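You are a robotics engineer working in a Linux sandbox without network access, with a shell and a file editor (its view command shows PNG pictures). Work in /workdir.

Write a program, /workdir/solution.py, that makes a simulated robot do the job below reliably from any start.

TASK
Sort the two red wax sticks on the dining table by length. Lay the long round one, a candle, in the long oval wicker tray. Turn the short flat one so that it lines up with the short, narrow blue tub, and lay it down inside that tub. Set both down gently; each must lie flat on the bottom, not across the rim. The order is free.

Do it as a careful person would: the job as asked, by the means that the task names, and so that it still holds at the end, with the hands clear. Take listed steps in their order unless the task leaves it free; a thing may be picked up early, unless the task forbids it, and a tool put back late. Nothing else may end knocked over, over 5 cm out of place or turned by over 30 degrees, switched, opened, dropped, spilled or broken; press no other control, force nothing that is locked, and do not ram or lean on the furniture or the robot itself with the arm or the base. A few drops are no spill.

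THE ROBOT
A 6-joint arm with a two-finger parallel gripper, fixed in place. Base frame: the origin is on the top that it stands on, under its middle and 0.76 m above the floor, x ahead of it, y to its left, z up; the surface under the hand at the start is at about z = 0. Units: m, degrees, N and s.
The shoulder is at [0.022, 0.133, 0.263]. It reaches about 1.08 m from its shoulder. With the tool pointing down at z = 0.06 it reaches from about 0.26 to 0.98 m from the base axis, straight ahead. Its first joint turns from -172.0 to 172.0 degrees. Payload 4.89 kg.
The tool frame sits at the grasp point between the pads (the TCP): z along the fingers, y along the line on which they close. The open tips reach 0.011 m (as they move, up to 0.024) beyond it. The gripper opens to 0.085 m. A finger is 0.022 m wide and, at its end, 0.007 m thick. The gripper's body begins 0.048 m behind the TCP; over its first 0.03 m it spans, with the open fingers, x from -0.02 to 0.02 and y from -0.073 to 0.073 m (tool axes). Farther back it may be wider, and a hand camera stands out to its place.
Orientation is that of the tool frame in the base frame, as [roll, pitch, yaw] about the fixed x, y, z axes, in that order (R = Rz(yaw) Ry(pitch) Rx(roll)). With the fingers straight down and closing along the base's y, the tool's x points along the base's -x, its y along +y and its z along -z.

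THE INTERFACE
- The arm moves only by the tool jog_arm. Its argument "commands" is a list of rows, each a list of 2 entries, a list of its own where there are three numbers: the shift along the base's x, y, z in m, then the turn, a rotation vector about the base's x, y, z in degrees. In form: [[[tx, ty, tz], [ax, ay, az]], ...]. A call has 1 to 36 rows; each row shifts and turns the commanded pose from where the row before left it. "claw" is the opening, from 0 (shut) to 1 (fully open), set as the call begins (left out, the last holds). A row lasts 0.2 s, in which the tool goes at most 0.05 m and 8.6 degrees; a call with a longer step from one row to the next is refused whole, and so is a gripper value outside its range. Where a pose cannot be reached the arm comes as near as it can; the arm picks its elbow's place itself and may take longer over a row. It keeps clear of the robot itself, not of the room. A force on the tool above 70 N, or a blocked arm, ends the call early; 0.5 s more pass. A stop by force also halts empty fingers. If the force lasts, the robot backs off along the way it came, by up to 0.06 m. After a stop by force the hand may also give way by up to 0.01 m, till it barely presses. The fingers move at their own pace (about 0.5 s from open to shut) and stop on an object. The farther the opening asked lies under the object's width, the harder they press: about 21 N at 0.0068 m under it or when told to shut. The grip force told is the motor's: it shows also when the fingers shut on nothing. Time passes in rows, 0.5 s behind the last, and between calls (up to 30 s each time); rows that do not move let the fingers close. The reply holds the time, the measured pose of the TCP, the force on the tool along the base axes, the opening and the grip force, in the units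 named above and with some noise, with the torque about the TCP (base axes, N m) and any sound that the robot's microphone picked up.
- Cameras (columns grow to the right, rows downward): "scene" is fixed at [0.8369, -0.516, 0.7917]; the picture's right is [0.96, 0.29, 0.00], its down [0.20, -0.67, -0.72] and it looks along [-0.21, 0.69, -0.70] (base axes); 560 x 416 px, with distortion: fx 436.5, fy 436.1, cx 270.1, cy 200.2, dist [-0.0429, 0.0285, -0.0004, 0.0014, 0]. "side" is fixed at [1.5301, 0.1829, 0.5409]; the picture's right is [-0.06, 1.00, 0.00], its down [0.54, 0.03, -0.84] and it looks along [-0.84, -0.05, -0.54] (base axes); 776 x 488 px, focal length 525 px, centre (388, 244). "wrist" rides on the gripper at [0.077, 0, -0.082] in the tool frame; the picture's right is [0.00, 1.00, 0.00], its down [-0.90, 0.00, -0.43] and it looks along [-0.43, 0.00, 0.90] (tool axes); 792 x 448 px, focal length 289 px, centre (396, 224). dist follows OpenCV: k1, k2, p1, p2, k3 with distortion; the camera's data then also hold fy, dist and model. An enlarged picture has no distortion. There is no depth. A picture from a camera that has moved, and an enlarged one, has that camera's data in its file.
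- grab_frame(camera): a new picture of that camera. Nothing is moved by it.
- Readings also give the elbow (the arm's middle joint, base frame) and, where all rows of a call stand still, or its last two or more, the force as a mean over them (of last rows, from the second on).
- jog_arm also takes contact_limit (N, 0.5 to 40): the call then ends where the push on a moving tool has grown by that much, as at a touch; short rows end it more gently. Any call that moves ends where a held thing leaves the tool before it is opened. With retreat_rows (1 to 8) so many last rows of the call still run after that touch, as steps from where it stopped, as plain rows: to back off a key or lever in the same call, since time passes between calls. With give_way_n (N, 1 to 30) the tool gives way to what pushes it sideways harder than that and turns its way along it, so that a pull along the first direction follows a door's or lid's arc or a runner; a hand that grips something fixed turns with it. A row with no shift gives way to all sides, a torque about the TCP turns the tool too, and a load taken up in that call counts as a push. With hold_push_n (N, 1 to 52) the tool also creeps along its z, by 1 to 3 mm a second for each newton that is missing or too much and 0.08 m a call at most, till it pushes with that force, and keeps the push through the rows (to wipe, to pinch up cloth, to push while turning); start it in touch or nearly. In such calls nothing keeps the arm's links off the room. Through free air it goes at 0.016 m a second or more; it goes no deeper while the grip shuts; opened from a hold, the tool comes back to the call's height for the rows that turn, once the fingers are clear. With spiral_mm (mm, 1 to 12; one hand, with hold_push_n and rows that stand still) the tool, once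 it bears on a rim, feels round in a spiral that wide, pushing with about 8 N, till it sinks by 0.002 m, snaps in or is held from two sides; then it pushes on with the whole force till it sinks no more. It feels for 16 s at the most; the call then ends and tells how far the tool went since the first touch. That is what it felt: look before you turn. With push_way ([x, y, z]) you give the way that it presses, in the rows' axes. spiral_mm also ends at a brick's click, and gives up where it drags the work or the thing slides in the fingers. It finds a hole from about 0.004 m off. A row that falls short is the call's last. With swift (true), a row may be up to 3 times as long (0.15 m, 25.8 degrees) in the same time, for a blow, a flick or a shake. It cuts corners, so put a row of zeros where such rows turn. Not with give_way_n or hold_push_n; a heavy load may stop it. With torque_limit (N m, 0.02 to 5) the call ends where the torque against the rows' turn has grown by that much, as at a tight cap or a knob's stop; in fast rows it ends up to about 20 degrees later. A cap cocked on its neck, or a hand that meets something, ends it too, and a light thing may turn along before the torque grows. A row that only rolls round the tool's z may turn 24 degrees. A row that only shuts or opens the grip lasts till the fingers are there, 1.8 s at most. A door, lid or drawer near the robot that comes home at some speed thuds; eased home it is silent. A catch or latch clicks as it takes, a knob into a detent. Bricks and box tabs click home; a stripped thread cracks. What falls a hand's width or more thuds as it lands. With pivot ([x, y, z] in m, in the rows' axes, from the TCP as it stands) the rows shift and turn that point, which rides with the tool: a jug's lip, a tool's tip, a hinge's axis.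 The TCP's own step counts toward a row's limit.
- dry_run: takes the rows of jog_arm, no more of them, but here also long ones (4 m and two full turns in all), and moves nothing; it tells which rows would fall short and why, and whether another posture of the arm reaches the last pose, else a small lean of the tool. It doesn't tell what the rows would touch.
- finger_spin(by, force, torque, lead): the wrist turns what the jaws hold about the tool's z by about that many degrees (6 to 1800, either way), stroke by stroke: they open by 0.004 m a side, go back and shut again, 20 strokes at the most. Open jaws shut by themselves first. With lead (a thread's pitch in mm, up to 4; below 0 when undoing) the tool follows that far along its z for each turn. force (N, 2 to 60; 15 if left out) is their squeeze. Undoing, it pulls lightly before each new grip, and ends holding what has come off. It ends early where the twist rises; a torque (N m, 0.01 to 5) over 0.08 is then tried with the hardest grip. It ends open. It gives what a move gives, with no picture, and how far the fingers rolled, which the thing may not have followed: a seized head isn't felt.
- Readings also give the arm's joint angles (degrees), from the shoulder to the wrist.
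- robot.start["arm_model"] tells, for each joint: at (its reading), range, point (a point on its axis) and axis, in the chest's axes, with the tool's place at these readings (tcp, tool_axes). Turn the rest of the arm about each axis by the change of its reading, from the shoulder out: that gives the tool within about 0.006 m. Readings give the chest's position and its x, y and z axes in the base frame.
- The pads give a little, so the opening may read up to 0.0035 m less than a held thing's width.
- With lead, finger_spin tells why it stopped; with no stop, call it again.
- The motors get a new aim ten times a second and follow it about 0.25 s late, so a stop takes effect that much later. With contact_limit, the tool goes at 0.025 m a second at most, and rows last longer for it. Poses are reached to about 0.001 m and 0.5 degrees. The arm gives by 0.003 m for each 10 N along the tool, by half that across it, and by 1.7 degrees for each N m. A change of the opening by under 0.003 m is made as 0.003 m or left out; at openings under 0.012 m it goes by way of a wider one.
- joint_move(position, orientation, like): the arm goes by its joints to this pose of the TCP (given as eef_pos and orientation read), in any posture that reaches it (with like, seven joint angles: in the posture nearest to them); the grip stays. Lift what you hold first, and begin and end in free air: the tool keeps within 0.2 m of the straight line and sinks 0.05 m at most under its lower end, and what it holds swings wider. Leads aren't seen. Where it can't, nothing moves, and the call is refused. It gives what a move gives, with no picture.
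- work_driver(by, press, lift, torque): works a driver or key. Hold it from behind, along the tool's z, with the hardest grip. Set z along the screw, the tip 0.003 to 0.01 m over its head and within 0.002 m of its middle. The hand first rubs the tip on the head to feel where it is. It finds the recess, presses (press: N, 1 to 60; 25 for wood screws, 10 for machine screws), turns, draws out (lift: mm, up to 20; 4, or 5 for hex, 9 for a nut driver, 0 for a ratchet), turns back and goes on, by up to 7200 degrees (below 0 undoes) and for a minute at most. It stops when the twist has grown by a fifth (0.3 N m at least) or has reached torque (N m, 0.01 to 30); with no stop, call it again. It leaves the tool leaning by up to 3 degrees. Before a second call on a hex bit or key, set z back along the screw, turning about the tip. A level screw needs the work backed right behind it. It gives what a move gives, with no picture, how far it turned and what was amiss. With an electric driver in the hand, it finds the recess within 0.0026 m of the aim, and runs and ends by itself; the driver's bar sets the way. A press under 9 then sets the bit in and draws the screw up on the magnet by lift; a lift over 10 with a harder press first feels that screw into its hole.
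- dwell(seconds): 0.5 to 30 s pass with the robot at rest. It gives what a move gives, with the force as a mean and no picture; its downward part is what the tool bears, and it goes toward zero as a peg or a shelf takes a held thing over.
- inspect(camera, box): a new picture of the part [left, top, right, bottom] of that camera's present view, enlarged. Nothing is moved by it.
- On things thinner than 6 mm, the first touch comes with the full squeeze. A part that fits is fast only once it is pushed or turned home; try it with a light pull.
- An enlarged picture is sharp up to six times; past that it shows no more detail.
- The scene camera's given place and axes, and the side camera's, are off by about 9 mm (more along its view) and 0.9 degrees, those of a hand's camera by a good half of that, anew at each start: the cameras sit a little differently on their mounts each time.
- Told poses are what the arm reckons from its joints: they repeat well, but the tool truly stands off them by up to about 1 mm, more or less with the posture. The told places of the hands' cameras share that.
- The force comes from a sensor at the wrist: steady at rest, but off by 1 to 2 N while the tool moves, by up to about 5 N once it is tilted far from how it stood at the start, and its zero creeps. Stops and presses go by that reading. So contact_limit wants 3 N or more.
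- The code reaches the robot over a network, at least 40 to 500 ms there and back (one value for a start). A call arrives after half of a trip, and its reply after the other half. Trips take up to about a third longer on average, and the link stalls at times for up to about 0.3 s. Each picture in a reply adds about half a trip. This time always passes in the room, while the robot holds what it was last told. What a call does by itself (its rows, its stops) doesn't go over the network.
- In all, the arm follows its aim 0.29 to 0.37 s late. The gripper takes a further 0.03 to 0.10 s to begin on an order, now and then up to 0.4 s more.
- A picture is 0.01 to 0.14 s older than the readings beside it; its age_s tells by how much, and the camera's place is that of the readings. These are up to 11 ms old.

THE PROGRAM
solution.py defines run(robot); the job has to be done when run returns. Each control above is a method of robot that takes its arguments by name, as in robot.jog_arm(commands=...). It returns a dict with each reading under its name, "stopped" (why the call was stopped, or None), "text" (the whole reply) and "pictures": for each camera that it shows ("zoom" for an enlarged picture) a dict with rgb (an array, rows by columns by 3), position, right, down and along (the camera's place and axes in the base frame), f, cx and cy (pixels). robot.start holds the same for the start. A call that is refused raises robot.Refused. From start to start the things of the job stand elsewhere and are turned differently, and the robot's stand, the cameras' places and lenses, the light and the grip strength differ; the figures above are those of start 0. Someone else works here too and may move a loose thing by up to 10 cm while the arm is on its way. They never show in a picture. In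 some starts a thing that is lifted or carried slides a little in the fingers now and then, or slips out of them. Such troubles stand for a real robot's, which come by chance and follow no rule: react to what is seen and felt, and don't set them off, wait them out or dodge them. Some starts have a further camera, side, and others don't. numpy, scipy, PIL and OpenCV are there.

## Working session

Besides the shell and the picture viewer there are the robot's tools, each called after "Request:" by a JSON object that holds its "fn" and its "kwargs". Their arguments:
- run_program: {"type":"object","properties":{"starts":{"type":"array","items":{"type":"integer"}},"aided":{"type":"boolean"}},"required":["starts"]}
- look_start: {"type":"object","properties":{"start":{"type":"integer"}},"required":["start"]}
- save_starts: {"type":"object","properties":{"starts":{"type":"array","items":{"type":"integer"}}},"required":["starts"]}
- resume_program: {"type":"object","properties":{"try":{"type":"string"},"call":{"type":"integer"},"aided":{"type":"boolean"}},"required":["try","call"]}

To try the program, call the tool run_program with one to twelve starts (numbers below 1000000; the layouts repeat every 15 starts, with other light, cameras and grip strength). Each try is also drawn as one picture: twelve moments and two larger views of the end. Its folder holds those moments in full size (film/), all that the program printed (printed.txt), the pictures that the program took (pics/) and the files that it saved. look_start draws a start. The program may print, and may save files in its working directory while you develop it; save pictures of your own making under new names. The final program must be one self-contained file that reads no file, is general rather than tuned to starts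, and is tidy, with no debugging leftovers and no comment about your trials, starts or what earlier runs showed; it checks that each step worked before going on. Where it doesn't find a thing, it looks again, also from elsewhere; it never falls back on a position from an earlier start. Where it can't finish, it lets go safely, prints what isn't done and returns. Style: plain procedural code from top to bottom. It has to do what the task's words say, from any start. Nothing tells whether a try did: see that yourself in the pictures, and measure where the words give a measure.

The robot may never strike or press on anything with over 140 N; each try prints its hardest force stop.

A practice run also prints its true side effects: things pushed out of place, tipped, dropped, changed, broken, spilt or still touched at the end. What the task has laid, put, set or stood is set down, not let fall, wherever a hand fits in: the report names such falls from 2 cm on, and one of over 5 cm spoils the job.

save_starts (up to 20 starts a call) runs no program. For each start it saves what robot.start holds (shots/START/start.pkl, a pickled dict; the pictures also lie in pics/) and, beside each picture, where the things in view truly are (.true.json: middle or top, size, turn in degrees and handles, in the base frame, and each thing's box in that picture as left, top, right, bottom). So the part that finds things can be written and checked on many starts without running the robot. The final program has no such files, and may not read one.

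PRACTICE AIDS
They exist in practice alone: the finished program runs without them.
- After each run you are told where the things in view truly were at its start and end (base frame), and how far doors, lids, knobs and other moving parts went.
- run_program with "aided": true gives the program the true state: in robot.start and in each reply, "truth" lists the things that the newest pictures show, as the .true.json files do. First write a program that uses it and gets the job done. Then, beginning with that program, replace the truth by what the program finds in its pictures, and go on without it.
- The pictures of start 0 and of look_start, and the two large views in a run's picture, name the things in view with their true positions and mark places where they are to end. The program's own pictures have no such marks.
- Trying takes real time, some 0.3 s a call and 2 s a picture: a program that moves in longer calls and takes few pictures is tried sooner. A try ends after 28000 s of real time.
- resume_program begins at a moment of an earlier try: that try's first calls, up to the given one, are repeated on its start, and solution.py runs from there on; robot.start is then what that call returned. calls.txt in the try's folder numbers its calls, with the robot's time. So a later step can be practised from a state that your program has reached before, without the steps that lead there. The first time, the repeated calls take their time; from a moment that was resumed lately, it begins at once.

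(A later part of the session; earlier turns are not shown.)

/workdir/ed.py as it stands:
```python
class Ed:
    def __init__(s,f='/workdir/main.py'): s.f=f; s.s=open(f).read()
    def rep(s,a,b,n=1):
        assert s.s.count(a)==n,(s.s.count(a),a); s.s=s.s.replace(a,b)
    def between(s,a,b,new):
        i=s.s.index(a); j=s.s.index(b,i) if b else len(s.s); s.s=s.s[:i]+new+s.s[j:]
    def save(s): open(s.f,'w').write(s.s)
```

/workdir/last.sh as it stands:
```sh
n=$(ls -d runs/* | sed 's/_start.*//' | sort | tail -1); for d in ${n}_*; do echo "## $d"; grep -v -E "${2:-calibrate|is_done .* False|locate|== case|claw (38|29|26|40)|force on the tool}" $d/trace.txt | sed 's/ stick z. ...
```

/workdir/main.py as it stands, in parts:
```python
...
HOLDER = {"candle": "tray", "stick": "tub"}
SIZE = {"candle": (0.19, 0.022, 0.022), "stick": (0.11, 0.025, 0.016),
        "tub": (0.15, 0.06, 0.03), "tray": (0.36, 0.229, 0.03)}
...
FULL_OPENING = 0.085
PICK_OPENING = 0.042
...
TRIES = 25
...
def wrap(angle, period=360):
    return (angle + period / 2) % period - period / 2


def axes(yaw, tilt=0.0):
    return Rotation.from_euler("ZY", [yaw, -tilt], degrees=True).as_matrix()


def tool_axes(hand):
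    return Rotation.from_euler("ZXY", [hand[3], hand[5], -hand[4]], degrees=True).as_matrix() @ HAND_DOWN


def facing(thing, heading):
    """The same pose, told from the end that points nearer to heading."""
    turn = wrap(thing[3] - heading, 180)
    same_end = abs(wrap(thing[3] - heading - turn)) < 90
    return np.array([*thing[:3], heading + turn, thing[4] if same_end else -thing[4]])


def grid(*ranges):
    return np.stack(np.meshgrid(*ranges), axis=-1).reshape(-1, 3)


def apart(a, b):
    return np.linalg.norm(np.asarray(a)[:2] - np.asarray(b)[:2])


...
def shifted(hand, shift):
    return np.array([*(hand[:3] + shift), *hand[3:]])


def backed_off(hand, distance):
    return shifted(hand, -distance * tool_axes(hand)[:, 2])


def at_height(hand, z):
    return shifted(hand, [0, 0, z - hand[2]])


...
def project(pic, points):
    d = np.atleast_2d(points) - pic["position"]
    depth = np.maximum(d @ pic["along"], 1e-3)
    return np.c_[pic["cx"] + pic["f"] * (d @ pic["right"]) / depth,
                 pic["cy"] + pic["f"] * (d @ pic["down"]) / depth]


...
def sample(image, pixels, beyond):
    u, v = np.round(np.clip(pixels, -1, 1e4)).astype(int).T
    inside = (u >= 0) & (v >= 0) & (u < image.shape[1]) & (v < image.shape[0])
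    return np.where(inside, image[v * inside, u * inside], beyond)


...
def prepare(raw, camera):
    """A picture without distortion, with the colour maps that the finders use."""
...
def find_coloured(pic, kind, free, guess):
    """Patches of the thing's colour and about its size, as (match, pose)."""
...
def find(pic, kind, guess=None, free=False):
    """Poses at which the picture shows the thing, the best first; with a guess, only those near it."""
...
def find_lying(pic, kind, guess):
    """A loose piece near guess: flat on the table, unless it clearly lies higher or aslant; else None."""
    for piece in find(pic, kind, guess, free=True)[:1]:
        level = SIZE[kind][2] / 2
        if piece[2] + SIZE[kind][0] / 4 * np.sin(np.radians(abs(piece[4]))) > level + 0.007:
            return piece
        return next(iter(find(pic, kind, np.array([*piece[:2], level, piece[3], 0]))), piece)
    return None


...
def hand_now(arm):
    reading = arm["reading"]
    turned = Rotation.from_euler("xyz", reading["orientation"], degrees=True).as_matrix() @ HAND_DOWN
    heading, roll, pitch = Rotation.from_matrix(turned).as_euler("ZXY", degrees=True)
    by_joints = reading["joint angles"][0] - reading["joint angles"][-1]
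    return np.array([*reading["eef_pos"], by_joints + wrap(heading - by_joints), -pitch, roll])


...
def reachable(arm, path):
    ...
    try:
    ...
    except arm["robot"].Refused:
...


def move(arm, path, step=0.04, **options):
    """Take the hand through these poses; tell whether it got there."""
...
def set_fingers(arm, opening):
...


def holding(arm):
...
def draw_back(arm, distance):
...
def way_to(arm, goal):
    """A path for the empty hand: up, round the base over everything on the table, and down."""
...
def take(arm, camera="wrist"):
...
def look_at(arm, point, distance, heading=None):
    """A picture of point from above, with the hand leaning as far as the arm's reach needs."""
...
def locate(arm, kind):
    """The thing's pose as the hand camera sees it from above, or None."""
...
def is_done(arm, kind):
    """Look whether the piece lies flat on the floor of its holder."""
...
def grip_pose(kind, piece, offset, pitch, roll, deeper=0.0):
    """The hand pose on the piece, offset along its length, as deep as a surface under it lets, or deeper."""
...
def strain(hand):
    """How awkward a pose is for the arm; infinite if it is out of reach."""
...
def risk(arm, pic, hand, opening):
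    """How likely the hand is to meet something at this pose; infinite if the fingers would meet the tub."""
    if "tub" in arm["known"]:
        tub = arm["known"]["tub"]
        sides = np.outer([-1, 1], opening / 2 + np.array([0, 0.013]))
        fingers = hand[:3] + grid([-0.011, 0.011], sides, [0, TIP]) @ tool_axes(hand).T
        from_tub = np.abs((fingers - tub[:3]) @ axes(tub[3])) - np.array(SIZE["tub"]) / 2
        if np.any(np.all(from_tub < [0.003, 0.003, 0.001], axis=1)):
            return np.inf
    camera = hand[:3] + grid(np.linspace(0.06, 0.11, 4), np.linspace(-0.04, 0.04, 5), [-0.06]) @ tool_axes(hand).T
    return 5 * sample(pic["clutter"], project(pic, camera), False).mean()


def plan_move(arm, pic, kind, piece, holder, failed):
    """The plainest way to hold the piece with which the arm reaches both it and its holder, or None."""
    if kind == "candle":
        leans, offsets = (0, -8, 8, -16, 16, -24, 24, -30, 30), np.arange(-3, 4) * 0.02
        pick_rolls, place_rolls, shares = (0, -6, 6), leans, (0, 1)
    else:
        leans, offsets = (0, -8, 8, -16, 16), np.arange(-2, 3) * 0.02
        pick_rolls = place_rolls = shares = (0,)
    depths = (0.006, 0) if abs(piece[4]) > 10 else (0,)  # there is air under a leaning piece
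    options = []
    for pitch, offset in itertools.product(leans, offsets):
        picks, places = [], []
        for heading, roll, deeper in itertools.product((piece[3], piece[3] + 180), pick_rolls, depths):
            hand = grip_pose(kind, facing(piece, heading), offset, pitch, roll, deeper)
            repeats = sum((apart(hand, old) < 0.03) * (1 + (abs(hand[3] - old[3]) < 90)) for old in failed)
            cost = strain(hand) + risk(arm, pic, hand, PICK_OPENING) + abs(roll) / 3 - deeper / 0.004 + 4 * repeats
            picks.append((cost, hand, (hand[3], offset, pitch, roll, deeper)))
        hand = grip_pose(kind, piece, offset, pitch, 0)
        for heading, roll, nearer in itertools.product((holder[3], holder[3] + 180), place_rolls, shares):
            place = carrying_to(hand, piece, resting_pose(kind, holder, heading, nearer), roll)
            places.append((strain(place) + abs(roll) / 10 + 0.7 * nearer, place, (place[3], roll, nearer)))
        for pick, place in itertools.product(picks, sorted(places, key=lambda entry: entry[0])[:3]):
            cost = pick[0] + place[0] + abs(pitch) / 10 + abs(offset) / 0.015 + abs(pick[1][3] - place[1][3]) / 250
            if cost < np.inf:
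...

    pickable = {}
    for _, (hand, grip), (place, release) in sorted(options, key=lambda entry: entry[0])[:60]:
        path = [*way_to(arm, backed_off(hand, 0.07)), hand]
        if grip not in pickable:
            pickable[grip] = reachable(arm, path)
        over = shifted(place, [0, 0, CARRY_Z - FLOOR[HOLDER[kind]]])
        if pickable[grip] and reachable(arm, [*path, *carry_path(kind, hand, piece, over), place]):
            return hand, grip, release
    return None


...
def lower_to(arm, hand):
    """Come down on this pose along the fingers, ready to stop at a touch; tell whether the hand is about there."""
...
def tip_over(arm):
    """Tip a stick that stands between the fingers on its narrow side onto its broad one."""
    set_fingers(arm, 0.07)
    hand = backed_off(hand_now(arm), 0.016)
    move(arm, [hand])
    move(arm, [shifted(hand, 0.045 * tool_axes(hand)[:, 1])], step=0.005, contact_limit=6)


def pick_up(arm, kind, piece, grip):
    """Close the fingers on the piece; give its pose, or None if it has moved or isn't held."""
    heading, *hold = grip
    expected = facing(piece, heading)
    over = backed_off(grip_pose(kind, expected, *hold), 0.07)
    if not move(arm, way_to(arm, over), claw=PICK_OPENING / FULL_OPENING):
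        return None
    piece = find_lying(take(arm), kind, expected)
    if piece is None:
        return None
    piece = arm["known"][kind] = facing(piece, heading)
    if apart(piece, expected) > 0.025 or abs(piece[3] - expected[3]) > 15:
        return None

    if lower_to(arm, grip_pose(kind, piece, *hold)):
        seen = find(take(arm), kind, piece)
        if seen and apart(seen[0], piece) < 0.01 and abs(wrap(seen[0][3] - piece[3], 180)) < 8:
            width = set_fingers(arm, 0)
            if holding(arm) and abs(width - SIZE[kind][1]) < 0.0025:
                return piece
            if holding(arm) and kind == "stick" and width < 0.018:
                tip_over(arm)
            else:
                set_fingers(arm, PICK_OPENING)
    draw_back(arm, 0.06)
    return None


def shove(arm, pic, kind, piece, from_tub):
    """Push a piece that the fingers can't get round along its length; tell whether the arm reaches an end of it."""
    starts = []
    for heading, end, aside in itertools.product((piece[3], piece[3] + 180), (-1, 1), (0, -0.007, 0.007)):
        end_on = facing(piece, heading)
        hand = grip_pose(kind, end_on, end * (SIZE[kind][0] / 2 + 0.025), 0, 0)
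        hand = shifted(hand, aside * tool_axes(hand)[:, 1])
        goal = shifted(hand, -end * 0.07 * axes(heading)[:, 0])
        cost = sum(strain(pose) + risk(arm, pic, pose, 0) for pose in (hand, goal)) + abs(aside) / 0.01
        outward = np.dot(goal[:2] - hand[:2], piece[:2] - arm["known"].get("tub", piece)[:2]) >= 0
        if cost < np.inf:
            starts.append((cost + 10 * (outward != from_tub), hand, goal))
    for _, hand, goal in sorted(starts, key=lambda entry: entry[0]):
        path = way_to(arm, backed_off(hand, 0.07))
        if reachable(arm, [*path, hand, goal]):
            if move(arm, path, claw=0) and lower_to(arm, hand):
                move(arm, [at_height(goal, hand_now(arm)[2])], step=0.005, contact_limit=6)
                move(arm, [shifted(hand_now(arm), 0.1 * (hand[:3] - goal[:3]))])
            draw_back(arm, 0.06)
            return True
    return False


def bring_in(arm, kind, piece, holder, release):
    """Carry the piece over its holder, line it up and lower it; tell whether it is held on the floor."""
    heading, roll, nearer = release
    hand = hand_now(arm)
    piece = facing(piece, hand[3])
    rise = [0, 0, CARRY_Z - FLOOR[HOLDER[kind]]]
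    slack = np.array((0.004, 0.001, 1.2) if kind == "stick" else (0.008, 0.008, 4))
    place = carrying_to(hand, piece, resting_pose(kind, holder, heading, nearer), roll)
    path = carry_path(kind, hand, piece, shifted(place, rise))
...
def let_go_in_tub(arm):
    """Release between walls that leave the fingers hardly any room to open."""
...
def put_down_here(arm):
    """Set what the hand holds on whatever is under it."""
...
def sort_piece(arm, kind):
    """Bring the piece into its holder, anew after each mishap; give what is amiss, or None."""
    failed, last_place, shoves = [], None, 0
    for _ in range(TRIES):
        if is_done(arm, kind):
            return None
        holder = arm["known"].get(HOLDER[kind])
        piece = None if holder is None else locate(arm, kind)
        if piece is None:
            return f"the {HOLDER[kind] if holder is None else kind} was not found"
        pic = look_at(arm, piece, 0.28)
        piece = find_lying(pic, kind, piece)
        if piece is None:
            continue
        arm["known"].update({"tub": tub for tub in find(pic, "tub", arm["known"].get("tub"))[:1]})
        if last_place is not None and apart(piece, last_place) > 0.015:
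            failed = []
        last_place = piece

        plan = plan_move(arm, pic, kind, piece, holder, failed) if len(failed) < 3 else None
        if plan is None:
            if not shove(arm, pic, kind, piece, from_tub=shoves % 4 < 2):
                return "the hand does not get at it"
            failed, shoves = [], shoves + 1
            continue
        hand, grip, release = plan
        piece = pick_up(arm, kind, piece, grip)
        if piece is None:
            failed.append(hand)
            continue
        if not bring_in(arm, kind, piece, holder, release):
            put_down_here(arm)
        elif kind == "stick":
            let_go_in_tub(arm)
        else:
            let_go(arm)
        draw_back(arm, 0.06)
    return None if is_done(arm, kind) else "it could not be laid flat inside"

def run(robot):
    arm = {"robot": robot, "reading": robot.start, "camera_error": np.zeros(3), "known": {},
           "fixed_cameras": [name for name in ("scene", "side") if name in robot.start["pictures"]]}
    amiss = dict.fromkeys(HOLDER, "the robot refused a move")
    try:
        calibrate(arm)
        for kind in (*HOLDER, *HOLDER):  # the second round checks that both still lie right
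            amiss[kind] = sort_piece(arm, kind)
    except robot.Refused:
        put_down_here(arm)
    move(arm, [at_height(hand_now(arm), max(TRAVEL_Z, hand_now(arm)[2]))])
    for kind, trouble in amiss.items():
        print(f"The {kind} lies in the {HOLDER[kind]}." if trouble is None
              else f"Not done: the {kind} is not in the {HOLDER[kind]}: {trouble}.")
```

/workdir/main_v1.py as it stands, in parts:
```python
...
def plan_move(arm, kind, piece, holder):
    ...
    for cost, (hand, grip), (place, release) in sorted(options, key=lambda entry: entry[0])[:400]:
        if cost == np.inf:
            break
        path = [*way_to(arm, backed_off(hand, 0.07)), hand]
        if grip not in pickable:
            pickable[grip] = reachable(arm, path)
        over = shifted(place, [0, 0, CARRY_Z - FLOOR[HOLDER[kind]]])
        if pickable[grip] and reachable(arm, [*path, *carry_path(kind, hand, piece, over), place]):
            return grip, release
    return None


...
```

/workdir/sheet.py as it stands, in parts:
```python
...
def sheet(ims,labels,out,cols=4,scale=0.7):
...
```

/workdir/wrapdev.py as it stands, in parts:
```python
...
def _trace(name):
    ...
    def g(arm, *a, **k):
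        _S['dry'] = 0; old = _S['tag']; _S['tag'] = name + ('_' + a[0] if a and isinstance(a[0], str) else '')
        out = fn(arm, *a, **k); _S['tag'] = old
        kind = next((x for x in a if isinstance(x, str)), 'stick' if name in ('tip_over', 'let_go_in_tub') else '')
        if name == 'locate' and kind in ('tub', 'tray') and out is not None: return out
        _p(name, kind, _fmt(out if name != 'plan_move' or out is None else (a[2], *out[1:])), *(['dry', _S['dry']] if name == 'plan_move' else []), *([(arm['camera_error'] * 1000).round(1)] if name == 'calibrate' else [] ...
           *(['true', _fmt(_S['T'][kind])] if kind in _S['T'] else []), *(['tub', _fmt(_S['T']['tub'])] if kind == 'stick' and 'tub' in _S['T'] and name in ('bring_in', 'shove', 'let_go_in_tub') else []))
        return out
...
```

View /workdir/pics/sheet.png

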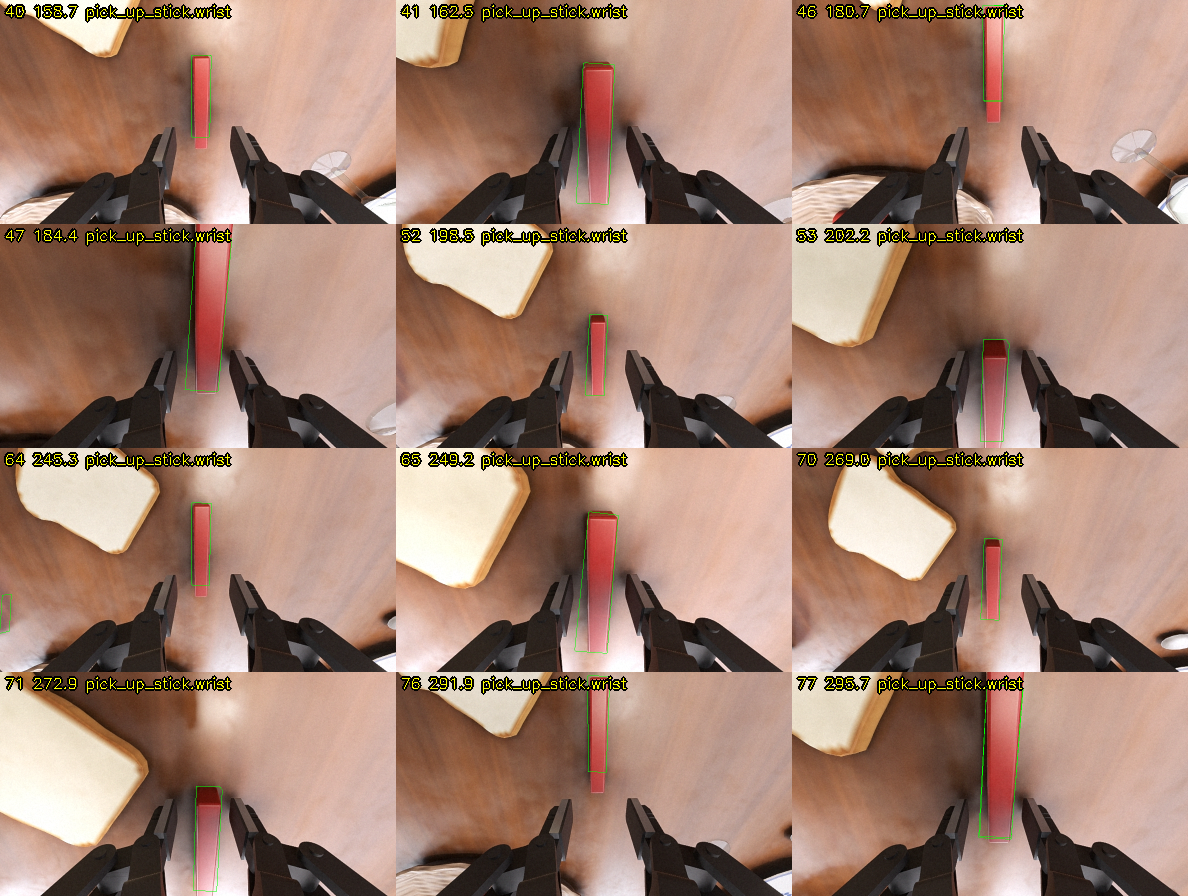

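```bash
cd /workdir && python3 - <<'EOF'
from ed import Ed
e=Ed()
e.rep('''        if piece[2] + SIZE[kind][0] / 4 * np.sin(np.radians(abs(piece[4]))) > level + 0.007:
''','''        raised, rise = piece[2] - level, SIZE[kind][0] / 2 * np.sin(np.radians(abs(piece[4])))
        if raised > 0.003 and raised + rise / 2 > 0.007:
''')
e.rep('''    return 5 * sample(pic["clutter"], project(pic, camera), False).mean()
''','''    repeats = sum((apart(hand, old) < 0.03) * (1 + (abs(hand[3] - old[3]) < 90)) for old in arm["failed"])
    return 5 * sample(pic["clutter"], project(pic, camera), False).mean() + 4 * repeats
''')
e.rep('''            repeats = sum((apart(hand, old) < 0.03) * (1 + (abs(hand[3] - old[3]) < 90)) for old in failed)
''','')
e.rep(' - deeper / 0.004 + 4 * repeats',' - deeper / 0.004')
e.rep('def plan_move(arm, pic, kind, piece, holder, failed):','def plan_move(arm, pic, kind, piece, holder):')
e.rep('            return hand, grip, release\n','            return grip, release\n')
e.rep('''    set_fingers(arm, 0.07)
    hand = backed_off(hand_now(arm), 0.016)
    move(arm, [hand])
    move(arm, [shifted(hand, 0.045 * tool_axes(hand)[:, 1])], step=0.005, contact_limit=6)
''','''    set_fingers(arm, 0.05)
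    hand = backed_off(hand_now(arm), 0.013)
    move(arm, [hand])
    move(arm, [shifted(hand, 0.04 * tool_axes(hand)[:, 1])], step=0.005, contact_limit=6)
''')
e.rep('''    over = backed_off(grip_pose(kind, expected, *hold), 0.07)
    if not move(arm, way_to(arm, over), claw=PICK_OPENING / FULL_OPENING):
''','''    hand = grip_pose(kind, expected, *hold)
    arm["tried"].append(hand)
    if not move(arm, way_to(arm, backed_off(hand, 0.07)), claw=PICK_OPENING / FULL_OPENING):
''')
e.rep('''        if seen and apart(seen[0], piece) < 0.01 and abs(wrap(seen[0][3] - piece[3], 180)) < 8:
''','''        off = np.abs((seen[0][:3] - piece[:3]) @ axes(piece[3])) if seen else None
        if seen and off[0] < 0.02 and off[1] < 0.008 and abs(wrap(seen[0][3] - piece[3], 180)) < 8:
''')
e.rep('''                return piece
            if holding(arm) and kind''','''                arm["tried"].clear()
                return piece
            if holding(arm) and kind''')
e.between('def shove(','def bring_in(','''def shove(arm, pic, kind, piece):
    """Push a piece that the fingers can't get round along its length; tell whether the arm reaches an end of it."""
    half = SIZE[kind][0] / 2
    starts = []
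    for heading, end, aside in itertools.product((piece[3], piece[3] + 180), (-1, 1), (0, -0.007, 0.007)):
        hand = grip_pose(kind, facing(piece, heading), end * (half + 0.025), 0, 0)
        hand = shifted(hand, aside * tool_axes(hand)[:, 1])
        goal = shifted(hand, -end * 0.07 * axes(heading)[:, 0])
        ahead = piece[:3] + grid(-end * (half + np.linspace(0.01, 0.08, 8)), [-0.01, 0.01], [0]) @ axes(heading).T
        cost = sum(strain(pose) + risk(arm, pic, pose, 0) for pose in (hand, goal)) + abs(aside) / 0.01
        if cost < np.inf:
            starts.append((cost + 10 * sample(pic["clutter"], project(pic, ahead), False).mean(), hand, goal))
    for _, hand, goal in sorted(starts, key=lambda entry: entry[0]):
        path = way_to(arm, backed_off(hand, 0.07))
        if reachable(arm, [*path, hand, goal]):
            arm["tried"].append(hand)
            if move(arm, path, claw=0) and lower_to(arm, hand):
                move(arm, [at_height(goal, hand_now(arm)[2])], step=0.005, contact_limit=6)
                move(arm, [shifted(hand_now(arm), 0.1 * (hand[:3] - goal[:3]))])
            draw_back(arm, 0.06)
            return True
    return False


''')
e.rep('for old in arm["failed"])','for old in arm["tried"])')
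e.rep("    failed, last_place, shoves = [], None, 0\n","    last_place, shoves = None, 0\n")
e.between('''        if last_place is not None and apart''','''        if not bring_in(''','''        if last_place is None or apart(piece, last_place) > 0.015:
            arm["tried"].clear()
        last_place = piece

        plan = plan_move(arm, pic, kind, piece, holder) if len(arm["tried"]) < 3 else None
        if plan is None:
            shoves += 1
            if shoves > 3 or not shove(arm, pic, kind, piece):
                return "the hand does not get at it"
            continue
        grip, release = plan
        piece = pick_up(arm, kind, piece, grip)
        if piece is None:
            continue
''')
e.rep('"known": {},\n','"known": {}, "tried": [],\n')
e.save()
w=Ed('wrapdev.py'); w.rep("(a[2], *out[1:])","(a[2], *out)"); w.save()
EOF
cat main.py wrapdev.py mishap.py > solution.py; python3 -c "import solution"; grep -n "" runs/023_start12024/calls.txt | awk '$2>140 && $2<150' | head -20
```

```text
109:109 140.7 s jog_arm
110:110 141.7 s jog_arm
111:111 143.3 s dwell
112:112 145.1 s jog_arm
113:113 145.2 s dry_run
114:114 149.8 s jog_arm
115:115 149.9 s grab_frame
```

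```bash
cd /workdir && cat main.py wrapdev.py > solution.py
```

```text
(no output)
```

Request:
{"fn": "resume_program", "kwargs": {"try": "023_start12024", "call": 112, "aided": true}}

```text
start 12024: the program ran to its end; ended at 231 s after 73 calls; force stops 0; side effects: bread slice was pushed out of place; picture: runs/024_start12024/film.png
truly, at the start (base frame, m): candle middle [0.323, -0.12, 0.011], turned -96.0 degrees; wicker tray top [0.9, 0.05, 0.008], turned -90.0 degrees; bottle wax stick middle [0.639, 0.277, 0.008], turned 1.0 degrees; laundry tablet tub top [0.694, -0.131, 0.004], turned -22.0 degrees; slice of bread middle [0.55, 0.151, 0.007]; wine glass middle [0.75, 0.43, 0.068], turned 180.0 degrees; slice of bread middle [0.4, 0.151, 0.007]; croissant middle [0.25, 0.15, 0.027], turned -160.0 degrees; soup spoon middle [0.69, 0.621, 0.005], turned 180.0 degrees
truly, at the end (base frame, m): candle middle [0.894, 0.052, 0.019], turned -179.0 degrees; wicker tray top [0.9, 0.05, 0.008], turned -90.0 degrees; bottle wax stick middle [0.693, -0.132, 0.012], turned -22.0 degrees; laundry tablet tub top [0.694, -0.132, 0.004], turned -22.0 degrees; laundry tablet tub middle [0.694, -0.132, 0.015], turned -22.0 degrees; wicker tray middle [0.9, 0.05, 0.014], turned -90.0 degrees; slice of bread middle [0.525, 0.106, 0.007]
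The candle lies in the tray.
The stick lies in the tub.
```

```bash
cd /workdir && sh last.sh 140 "zzz"; python3 - <<'EOF'
import pickle
for d in ('runs/023_start12024',):
    last=None
    for e in pickle.load(open(d+'/log.pkl','rb'))['log']:
        b=[t['centre'] for t in e['truth'] if t['name']=='slice of bread' and t['centre'][0]>0.46]
        if b and b!=last: print(e['t'],e['tag'],b); last=b
EOF
```

```text
## runs/024_start12024
166 calibrate  None [12.1  3.3 -8. ]
171 is_done candle True true [894 52 19 -89 30]
174 is_done stick False true [646 252 8 -7 180]
189 locate stick [646 251 8 173 0] true [646 252 8 -7 180]
190 plan_move stick ([646 251 8 173 0] (-6.85 0 0 0 0) (-21.6 0 0)) dry 2 true [646 252 8 -7 180]
198     claw 0.0 -> 25.1 30.6 z 0.0276
198 pick_up stick [648 252 8 -7 -0] true [646 253 8 -7 180]
207     stop stopped in row 15: the force on the tool chan [0.6952, -0.1323, 0.0318] [0.0, 0.0, 0.8]
207 bring_in stick True true [694 -132 12 -22 180] tub [694 -131 15 -22 0]
212     claw 38.0 -> 30.4 0.1 z 0.0319
214     claw 26.2 -> 24.7 4.6 z 0.0322
216     claw 29.0 -> 28.9 0.0 z 0.0454
216 let_go_in_tub stick None true [693 -132 12 -22 180] tub [694 -132 15 -22 0]
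221 is_done stick True true [693 -132 12 -22 180]
225 is_done candle True true [894 52 19 -89 30]
230 is_done stick True true [693 -132 12 -22 180]
0 locate_tub.scene [[0.55, 0.151, 0.007]]
97.0 locate_tub.wrist [[0.545, 0.141, 0.007]]
149.8 locate_tub.wrist [[0.525, 0.106, 0.007]]
```

```bash
cd /workdir && awk '$2>150 && $2<172' runs/023_start12024/calls.txt | tr '\n' ';'
```

```text
117 150.1 s dry_run;118 153.7 s jog_arm;119 153.8 s grab_frame;120 154.0 s dry_run;121 155.6 s jog_arm;122 155.7 s grab_frame;123 155.9 s dry_run;124 156.9 s jog_arm;125 157.0 s grab_frame;126 157.4 s dry_run;127 157.4 s dry_run;128 158.7 s jog_arm;129 158.7 s grab_frame;130 160.0 s jog_arm;131 162.5 s jog_arm;132 162.5 s grab_frame;133 163.7 s jog_arm;134 164.9 s jog_arm;135 165.7 s jog_arm;136 168.2 s jog_arm;137 170.0 s jog_arm;138 170.1 s dry_run;
```

Request:
{"fn": "resume_program", "kwargs": {"try": "023_start12024", "call": 120, "aided": true}}

```text
start 12024: the program ran to its end; ended at 927 s after 636 calls; force stops 0; side effects: bottle wax stick on the floor; bread slice was pushed out of place; bottle wax stick was dropped, not set down; picture: runs/025_start12024/film.png
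truly, at the start (base frame, m): candle middle [0.323, -0.12, 0.011], turned -96.0 degrees; wicker tray top [0.9, 0.05, 0.008], turned -90.0 degrees; bottle wax stick middle [0.639, 0.277, 0.008], turned 1.0 degrees; laundry tablet tub top [0.694, -0.131, 0.004], turned -22.0 degrees; slice of bread middle [0.55, 0.151, 0.007]; wine glass middle [0.75, 0.43, 0.068], turned 180.0 degrees; slice of bread middle [0.4, 0.151, 0.007]; croissant middle [0.25, 0.15, 0.027], turned -160.0 degrees; soup spoon middle [0.69, 0.621, 0.005], turned 180.0 degrees
truly, at the end (base frame, m): candle middle [0.894, 0.052, 0.019], turned -179.0 degrees; wicker tray top [0.9, 0.05, 0.008], turned -90.0 degrees; bottle wax stick middle [0.649, 1.167, -0.747], turned -98.0 degrees; laundry tablet tub top [0.694, -0.131, 0.004], turned -22.0 degrees; slice of bread middle [0.4, 0.151, 0.007]; croissant middle [0.25, 0.15, 0.027], turned -160.0 degrees; slice of bread middle [0.525, 0.106, 0.007]
The candle lies in the tray.
Not done: the stick is not in the tub: the stick was not found.
```

```bash
cd /workdir && sh last.sh 140 "zzz" | head -40
```

```text
## runs/025_start12024
173 calibrate  None [12.   3.2 -7.9]
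178 is_done candle True true [894 52 19 -89 30]
181 is_done stick False true [644 222 13 1 90]
196 locate stick [643 221 8 2 0] true [644 222 13 1 90]
198 plan_move stick ([643 221 8 2 0] (1.84 0 0 0 0) (-21.5 0 0)) dry 2 true [644 222 13 1 90]
206     claw 0.0 -> 16.0 30.7 z 0.0283
208     claw 50.0 -> 50.2 0.0 z 0.0283
211 tip_over stick None true [643 246 13 1 90]
213 pick_up stick None true [643 246 13 1 90]
217 is_done stick False true [643 246 13 1 90]
220 locate stick [640 246 8 2 0] true [643 246 13 1 90]
221 plan_move stick ([640 246 8 2 0] (1.61 0 0 0 0) (-21.5 0 0)) dry 2 true [643 246 13 1 90]
229     claw 0.0 -> 16.0 31.0 z 0.0281
230     claw 50.0 -> 50.2 0.0 z 0.028
234 tip_over stick None true [642 269 13 2 90]
235 pick_up stick None true [642 269 13 2 90]
240 is_done stick False true [642 269 13 2 90]
243 locate stick [639 270 8 3 0] true [642 269 13 2 90]
244 plan_move stick ([639 269 8 3 0] (3.15 0 0 0 0) (-21.6 0 0)) dry 2 true [642 269 13 2 90]
253     claw 0.0 -> 16.0 31.0 z 0.0279
254     claw 50.0 -> 50.2 0.1 z 0.027
257 tip_over stick None true [641 293 13 4 90]
259 pick_up stick None true [641 293 13 4 90]
263 is_done stick False true [641 293 13 4 90]
267 locate stick [638 293 8 5 0] true [641 293 13 4 90]
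268 plan_move stick ([638 293 8 5 0] (5.21 0 0 0 0) (-21.6 0 0)) dry 2 true [641 293 13 4 90]
276     claw 0.0 -> 16.0 30.2 z 0.0278
277     claw 50.0 -> 50.2 0.0 z 0.0278
280 tip_over stick None true [639 315 13 5 90]
282 pick_up stick None true [639 315 13 5 90]
287 is_done stick False true [639 315 13 5 90]
290 locate stick [638 315 8 6 0] true [639 315 13 5 90]
292 plan_move stick ([636 314 8 6 0] (5.65 0 0 0 0) (-21.6 0 0)) dry 2 true [639 315 13 5 90]
300     claw 0.0 -> 16.0 30.5 z 0.0278
301     claw 50.0 -> 50.2 0.2 z 0.0278
304 tip_over stick None true [635 338 13 7 90]
306 pick_up stick None true [635 338 13 7 90]
310 is_done stick False true [635 338 13 7 90]
314 locate stick [634 338 8 8 0] true [635 338 13 7 90]
```

View /workdir/runs/025_start12024/film.png

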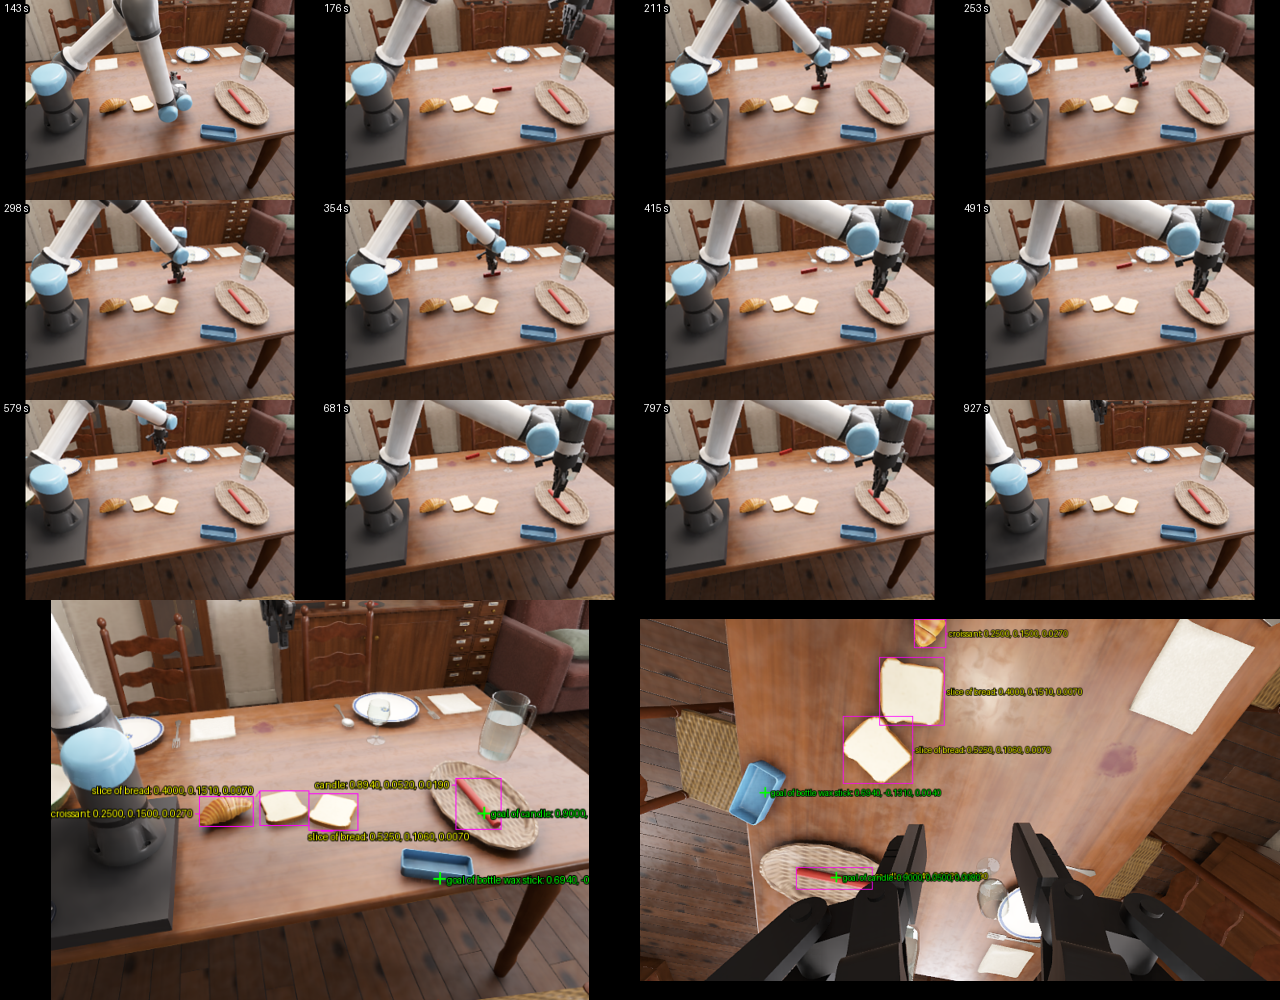

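```bash
cd /workdir && grep -E "locate stick|plan_move|pick_up|claw 0.0" runs/025_start12024/trace.txt | awk '$1>360 && $1<470' | cut -c1-120; python3 - <<'EOF'
from dev import *
from sheet import sheet
import main as M
np.set_printoptions(precision=3,suppress=True)
L=pickle.load(open('runs/025_start12024/log.pkl','rb'))['log']
ims=[];labs=[]
for i,e in enumerate(L):
    if 385<e['t']<420:
        pic=M.prepare(e['pic'],'wrist')
        if 'stick' in e['tag'] or e['tag'].startswith('.'):
            F=[(k,round(float(m),2),p[:2]) for k in ('stick','candle') for m,p in M.find_coloured(pic,k,False,None)]
            print(i,e['t'],e['tag'],F); ims.append(e['pic']['rgb']); labs.append(f"{i} {e['tag']}")
sheet(ims[:6],labs[:6],'pics/sheet.png',3,0.45)
EOF
```

```text
365 locate stick [629 387 8 6 0] true [630 386 13 6 90]
367 plan_move stick ([629 386 8 7 0] (6.58 0 0 0 0) (-21.7 0 0)) dry 2 true [630 386 13 6 90]
375     claw 0.0 -> 16.0 31.4 z 0.0275 stick z 0.013
382 pick_up stick None true [627 410 13 7 90]
392 locate stick [624 410 8 8 0] true [627 410 13 7 90]
394 plan_move stick ([624 410 8 8 0] (8.08 0 0 0 0) (-21.6 0 0)) dry 2 true [627 410 13 7 90]
402     claw 0.0 -> 16.0 30.9 z 0.0283 stick z 0.013
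408 pick_up stick None true [623 434 13 9 90]
420 locate stick [620 434 8 10 0] true [623 434 13 9 90]
421 plan_move stick ([623 434 8 10 0] (9.78 0 0 0 0) (-21.5 0 0)) dry 2 true [623 434 13 9 90]
428     claw 0.0 -> 16.0 30.4 z 0.0278 stick z 0.013
434 pick_up stick None true [620 457 13 10 90]
445 locate stick [619 457 8 10 0] true [620 457 13 10 90]
446 plan_move stick ([617 457 8 11 0] (10.6 0 0 0 0) (-21.7 0 0)) dry 2 true [620 457 13 10 90]
454     claw 0.0 -> 16.0 30.8 z 0.0269 stick z 0.013
460 pick_up stick None true [615 480 13 11 90]
59 387.4 is_done_stick.wrist [('candle', 0.94, array([0.893, 0.073]))]
60 392.5 locate_stick.wrist [('stick', 0.62, array([0.907, 0.058])), ('stick', 0.68, array([0.615, 0.41 ])), ('candle', 0.86, array([0.904, 0.058])), ('candle', 0.49, array([0.617, 0.41 ]))]
61 393.8 .wrist [('stick', 0.57, array([0.91 , 0.099])), ('stick', 0.67, array([0.615, 0.409])), ('candle', 0.47, array([0.618, 0.409]))]
62 396.9 pick_up_stick.wrist [('stick', 0.67, array([0.615, 0.413])), ('candle', 0.52, array([0.626, 0.415]))]
63 400.6 pick_up_stick.wrist [('stick', 0.75, array([0.619, 0.412])), ('candle', 0.84, array([0.657, 0.42 ]))]
65 414.3 is_done_stick.wrist [('candle', 0.95, array([0.894, 0.073]))]
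66 419.6 locate_stick.wrist [('stick', 0.71, array([0.907, 0.077])), ('stick', 0.68, array([0.611, 0.433])), ('candle', 0.75, array([0.904, 0.074])), ('candle', 0.49, array([0.614, 0.434]))]
```

View /workdir/pics/sheet.png

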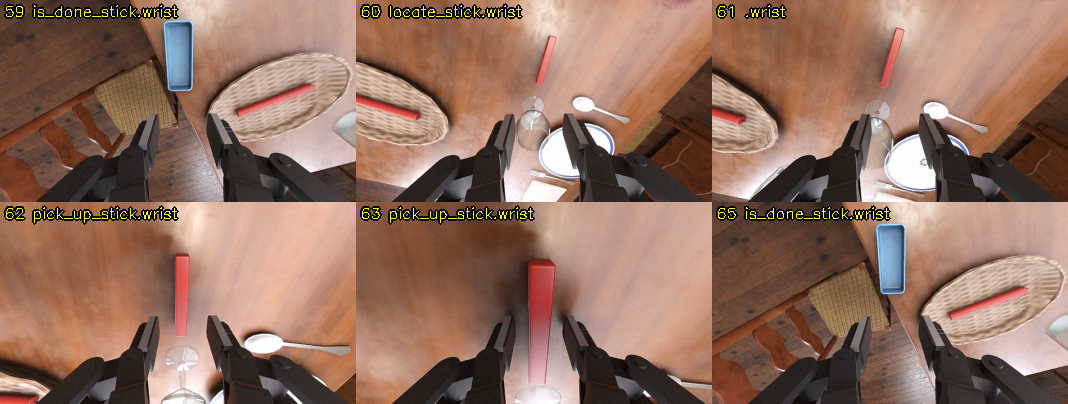

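```bash
cd /workdir && python3 - <<'EOF'
from ed import Ed
e=Ed()
i=e.s.index('def let_go(arm):'); j=e.s.index('def put_down_here')
let_go=e.s[i:j]; e.s=e.s[:i]+e.s[j:]
e.between('def tip_over(','def pick_up(',let_go+'''def put_down_here(arm):
    """Set what the hand holds on whatever is under it."""
    if holding(arm):
        move(arm, [at_height(hand_now(arm), 0.015)], step=0.003, contact_limit=3)
        let_go(arm)


def tip_over(arm, pic):
    """Set a stick that is held by its broad faces down so far rolled that it settles on one of them."""
    lifted = shifted(hand_now(arm), [0, 0, 0.015])
    rolled = [np.array([*lifted[:5], roll]) for roll in (-42, 42)]
    for hand in sorted(rolled, key=lambda pose: risk(arm, pic, pose, PICK_OPENING)):
        if reachable(arm, [lifted, hand]):
            move(arm, [lifted, hand], step=0.01)
            break
    put_down_here(arm)


''')
i=e.s.rindex('def put_down_here'); j=e.s.index('def sort_piece'); e.s=e.s[:i]+e.s[j:]
e.rep('''    piece = find_lying(take(arm), kind, expected)
''','''    pic = take(arm)
    piece = find_lying(pic, kind, expected)
''')
e.rep('tip_over(arm)\n','tip_over(arm, pic)\n')
e.between('def sort_piece(','def run(','''def sort_piece(arm, kind):
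    """Bring the piece into its holder, anew after each mishap; give what is amiss, or None."""
    last_place, misses = None, 0
    for _ in range(CARRIES):
        if is_done(arm, kind):
            return None
        if misses >= MISSES:
            return "the fingers get no hold of it"
        holder = arm["known"].get(HOLDER[kind])
        piece = None if holder is None else locate(arm, kind)
        if piece is None:
            return f"the {HOLDER[kind] if holder is None else kind} was not found"
        misses += 1
        pic = look_at(arm, piece, 0.28)
        piece = find_lying(pic, kind, piece)
        if piece is None:
            continue
        for tub in find(pic, "tub", arm["known"].get("tub"))[:1]:
            arm["known"]["tub"] = tub
        if last_place is None or apart(piece, last_place) > 0.015:
            arm["tried"].clear()
        last_place = piece

        plan = plan_move(arm, pic, kind, piece, holder) if len(arm["tried"]) < 3 else None
        if plan is None:
            if not shove(arm, pic, kind, piece):
                return "the arm does not reach it"
            misses += 1
            continue
        grip, release = plan
        piece = pick_up(arm, kind, piece, grip)
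        if piece is None:
            continue
        misses = 0

        if not bring_in(arm, kind, piece, holder, release):
            put_down_here(arm)
        elif kind == "stick":
            let_go_in_tub(arm)
        else:
            let_go(arm)
        draw_back(arm, 0.06)
    return None if is_done(arm, kind) else "it could not be laid flat inside"


''')
e.rep('range(CARRIES)','range(TRIES)')
e.rep('TRIES = 25\n','TRIES = 25\nMISSES = 7                                # so many in a row without a hold end the tries\n')
e.save()
EOF
cat main.py wrapdev.py > solution.py; python3 -c "import solution"
```

```text
(no output)
```

Request:
{"fn": "resume_program", "kwargs": {"try": "023_start12024", "call": 120, "aided": true}}

```text
start 12024: the program ran to its end; ended at 294 s after 140 calls; force stops 0; side effects: bread slice was pushed out of place; picture: runs/026_start12024/film.png
truly, at the start (base frame, m): candle middle [0.323, -0.12, 0.011], turned -96.0 degrees; wicker tray top [0.9, 0.05, 0.008], turned -90.0 degrees; bottle wax stick middle [0.639, 0.277, 0.008], turned 1.0 degrees; laundry tablet tub top [0.694, -0.131, 0.004], turned -22.0 degrees; slice of bread middle [0.55, 0.151, 0.007]; wine glass middle [0.75, 0.43, 0.068], turned 180.0 degrees; slice of bread middle [0.4, 0.151, 0.007]; croissant middle [0.25, 0.15, 0.027], turned -160.0 degrees; soup spoon middle [0.69, 0.621, 0.005], turned 180.0 degrees
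truly, at the end (base frame, m): candle middle [0.894, 0.052, 0.019], turned -179.0 degrees; wicker tray top [0.9, 0.05, 0.008], turned -90.0 degrees; bottle wax stick middle [0.694, -0.132, 0.012], turned -22.0 degrees; laundry tablet tub top [0.694, -0.132, 0.004], turned -22.0 degrees; laundry tablet tub middle [0.694, -0.132, 0.015], turned -22.0 degrees; wicker tray middle [0.9, 0.05, 0.014], turned -90.0 degrees; slice of bread middle [0.525, 0.106, 0.007]
The candle lies in the tray.
The stick lies in the tub.
```

```bash
cd /workdir && sh last.sh 140 "is_done .* False|locate|calib" | head -40
```

```text
## runs/026_start12024
178 is_done candle True true [894 52 19 -89 30]
197 plan_move stick ([640 221 8 2 0] (1.81 0 0 0 0) (-21.6 0 0)) dry 2 true [644 222 13 1 90]
205     claw 0.0 -> 16.0 30.7 z 0.0283
210     stop stopped in row 8: the force on the tool chang [0.6435, 0.223, 0.0267] [0.0, 2.0, -2.1]
212     claw 24.0 -> 23.9 0.1 z 0.0286
212 tip_over stick None true [644 213 14 1 138]
214 pick_up stick None true [644 213 14 1 138]
222 plan_move stick ([644 222 8 1 -0] (1.31 0.04 0 0 0) (-21.7 0 0)) dry 2 true [644 213 14 1 138]
229     claw 0.0 -> 24.7 30.8 z 0.0277
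229 pick_up stick [644 223 8 1 0] true [643 223 8 1 180]
241     stop stopped in row 6: the force on the tool chang [0.761, -0.1581, 0.0577] [0.1, 0.4, 1.6]
244     stop stopped in row 6: the force on the tool chang [0.7649, -0.1601, 0.0577] [-0.1, 0.6, 0.8]
247     stop stopped in row 6: the force on the tool chang [0.7675, -0.1616, 0.0577] [0.5, 0.3, 0.9]
247 bring_in stick False true [729 -146 38 -22 180] tub [694 -131 15 -22 0]
248     stop stopped in row 2: the force on the tool chang [0.7676, -0.1616, 0.0577] [0.0, 0.3, 0.7]
249     claw 32.7 -> 32.7 0.1 z 0.0576
256 plan_move stick ([729 -147 29 159 -20] (-21.2 0.02 -8 0 0) (-21.8 0 0)) dry 2 true [728 -146 28 -22 163]
264     claw 0.0 -> 24.7 31.1 z 0.0538
264 pick_up stick [729 -146 28 -21 15] true [728 -145 28 -21 163]
270     stop stopped in row 15: the force on the tool chan [0.7161, -0.1405, 0.0346] [0.6, 0.9, 0.8]
270 bring_in stick True true [694 -131 14 -22 178] tub [695 -131 15 -22 0]
276     claw 38.0 -> 31.2 0.0 z 0.0348
277     claw 26.2 -> 24.7 3.9 z 0.035
280     claw 29.0 -> 28.9 0.2 z 0.046
280 let_go_in_tub stick None true [694 -132 12 -22 180] tub [694 -132 15 -22 0]
284 is_done stick True true [694 -132 12 -22 180]
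288 is_done candle True true [894 52 19 -89 30]
292 is_done stick True true [694 -132 12 -22 180]
```

```bash
cd /workdir && python3 t_dbg.py runs/026_start12024 stick 224 248 | cut -c1-330 | sed 's/np.float64//g; s/array//g; s/  */ /g' | head -12
```

```text
20 224.0 pick_up_stick.wrist true None [((0.97), ([0.632, 0.226, 0.014, 1.349, 2.75 ]))]
21 227.8 pick_up_stick.wrist true None [((0.99), ([0.631, 0.226, 0.017, 1.445, 1.104]))]
22 233.8 bring_in_stick.wrist true [ 0.693 -0.132 0.05 -22. 180. ] [((0.64), ([ 0.835, -0.014, 0.049, 91.617, -0. ])), ((0.93), ([ 0.695, -0.127, 0.051, 159.878, 6.436])), ((0.93), ([ 0.695, -0.127, 0.051, -20.123, -6.435]))]
23 234.8 bring_in_stick.wrist true [ 0.699 -0.132 0.05 -22. 180. ] [((0.64), ([ 0.836, -0.017, 0.049, 91.919, 0.034])), ((0.94), ([ 0.7 , -0.127, 0.052, 159.576, 6.726])), ((0.94), ([ 0.7 , -0.127, 0.052, -20.424, -6.726]))]
24 235.8 bring_in_stick.wrist true [ 0.704 -0.136 0.049 -22. 180. ] [((0.98), ([ 0.891, 0.021, 0.023, 138.47 , 20.512])), ((0.93), ([ 0.706, -0.131, 0.051, 159.705, 7.094])), ((0.93), ([ 0.706, -0.131, 0.051, -20.299, -7.1 ]))]
25 236.8 bring_in_stick.wrist true [ 0.711 -0.138 0.05 -22. 180. ] [((0.87), ([ 0.83 , -0.027, 0.059, 180.598, 28.009])), ((0.93), ([ 0.713, -0.133, 0.052, 159.854, 7.142])), ((0.93), ([ 0.713, -0.133, 0.052, -20.146, -7.141]))]
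26 238.1 bring_in_stick.wrist true [ 0.725 -0.144 0.049 -23. 169. ] [((0.99), ([ 0.717, -0.137, 0.059, 157.956, 10.337])), ((0.99), ([ 0.717, -0.137, 0.059, -22.044, -10.338]))]
27 239.4 bring_in_stick.wrist true [ 0.721 -0.142 0.05 -22. 180. ] [((0.96), ([ 0.85 , -0.02 , 0.05 , 181.267, 29.364])), ((0.93), ([ 0.723, -0.139, 0.052, 157.952, 7.127])), ((0.93), ([ 0.723, -0.139, 0.052, -22.048, -7.127]))]
28 242.2 bring_in_stick.wrist true [ 0.726 -0.144 0.05 -22. 180. ] [((0.81), ([ 0.833, -0.035, 0.059, 190.604, 29.592])), ((0.95), ([ 0.727, -0.14 , 0.051, 157.933, 6.856])), ((0.95), ([ 0.727, -0.14 , 0.051, -22.067, -6.856]))]
29 245.0 bring_in_stick.wrist true [ 0.729 -0.146 0.05 -22. 180. ] [((0.79), ([ 0.832, -0.037, 0.06 , 191.787, 29.839])), ((0.94), ([ 0.73 , -0.142, 0.051, 159.782, 6.495])), ((0.94), ([ 0.73 , -0.142, 0.051, -20.219, -6.495]))]
```

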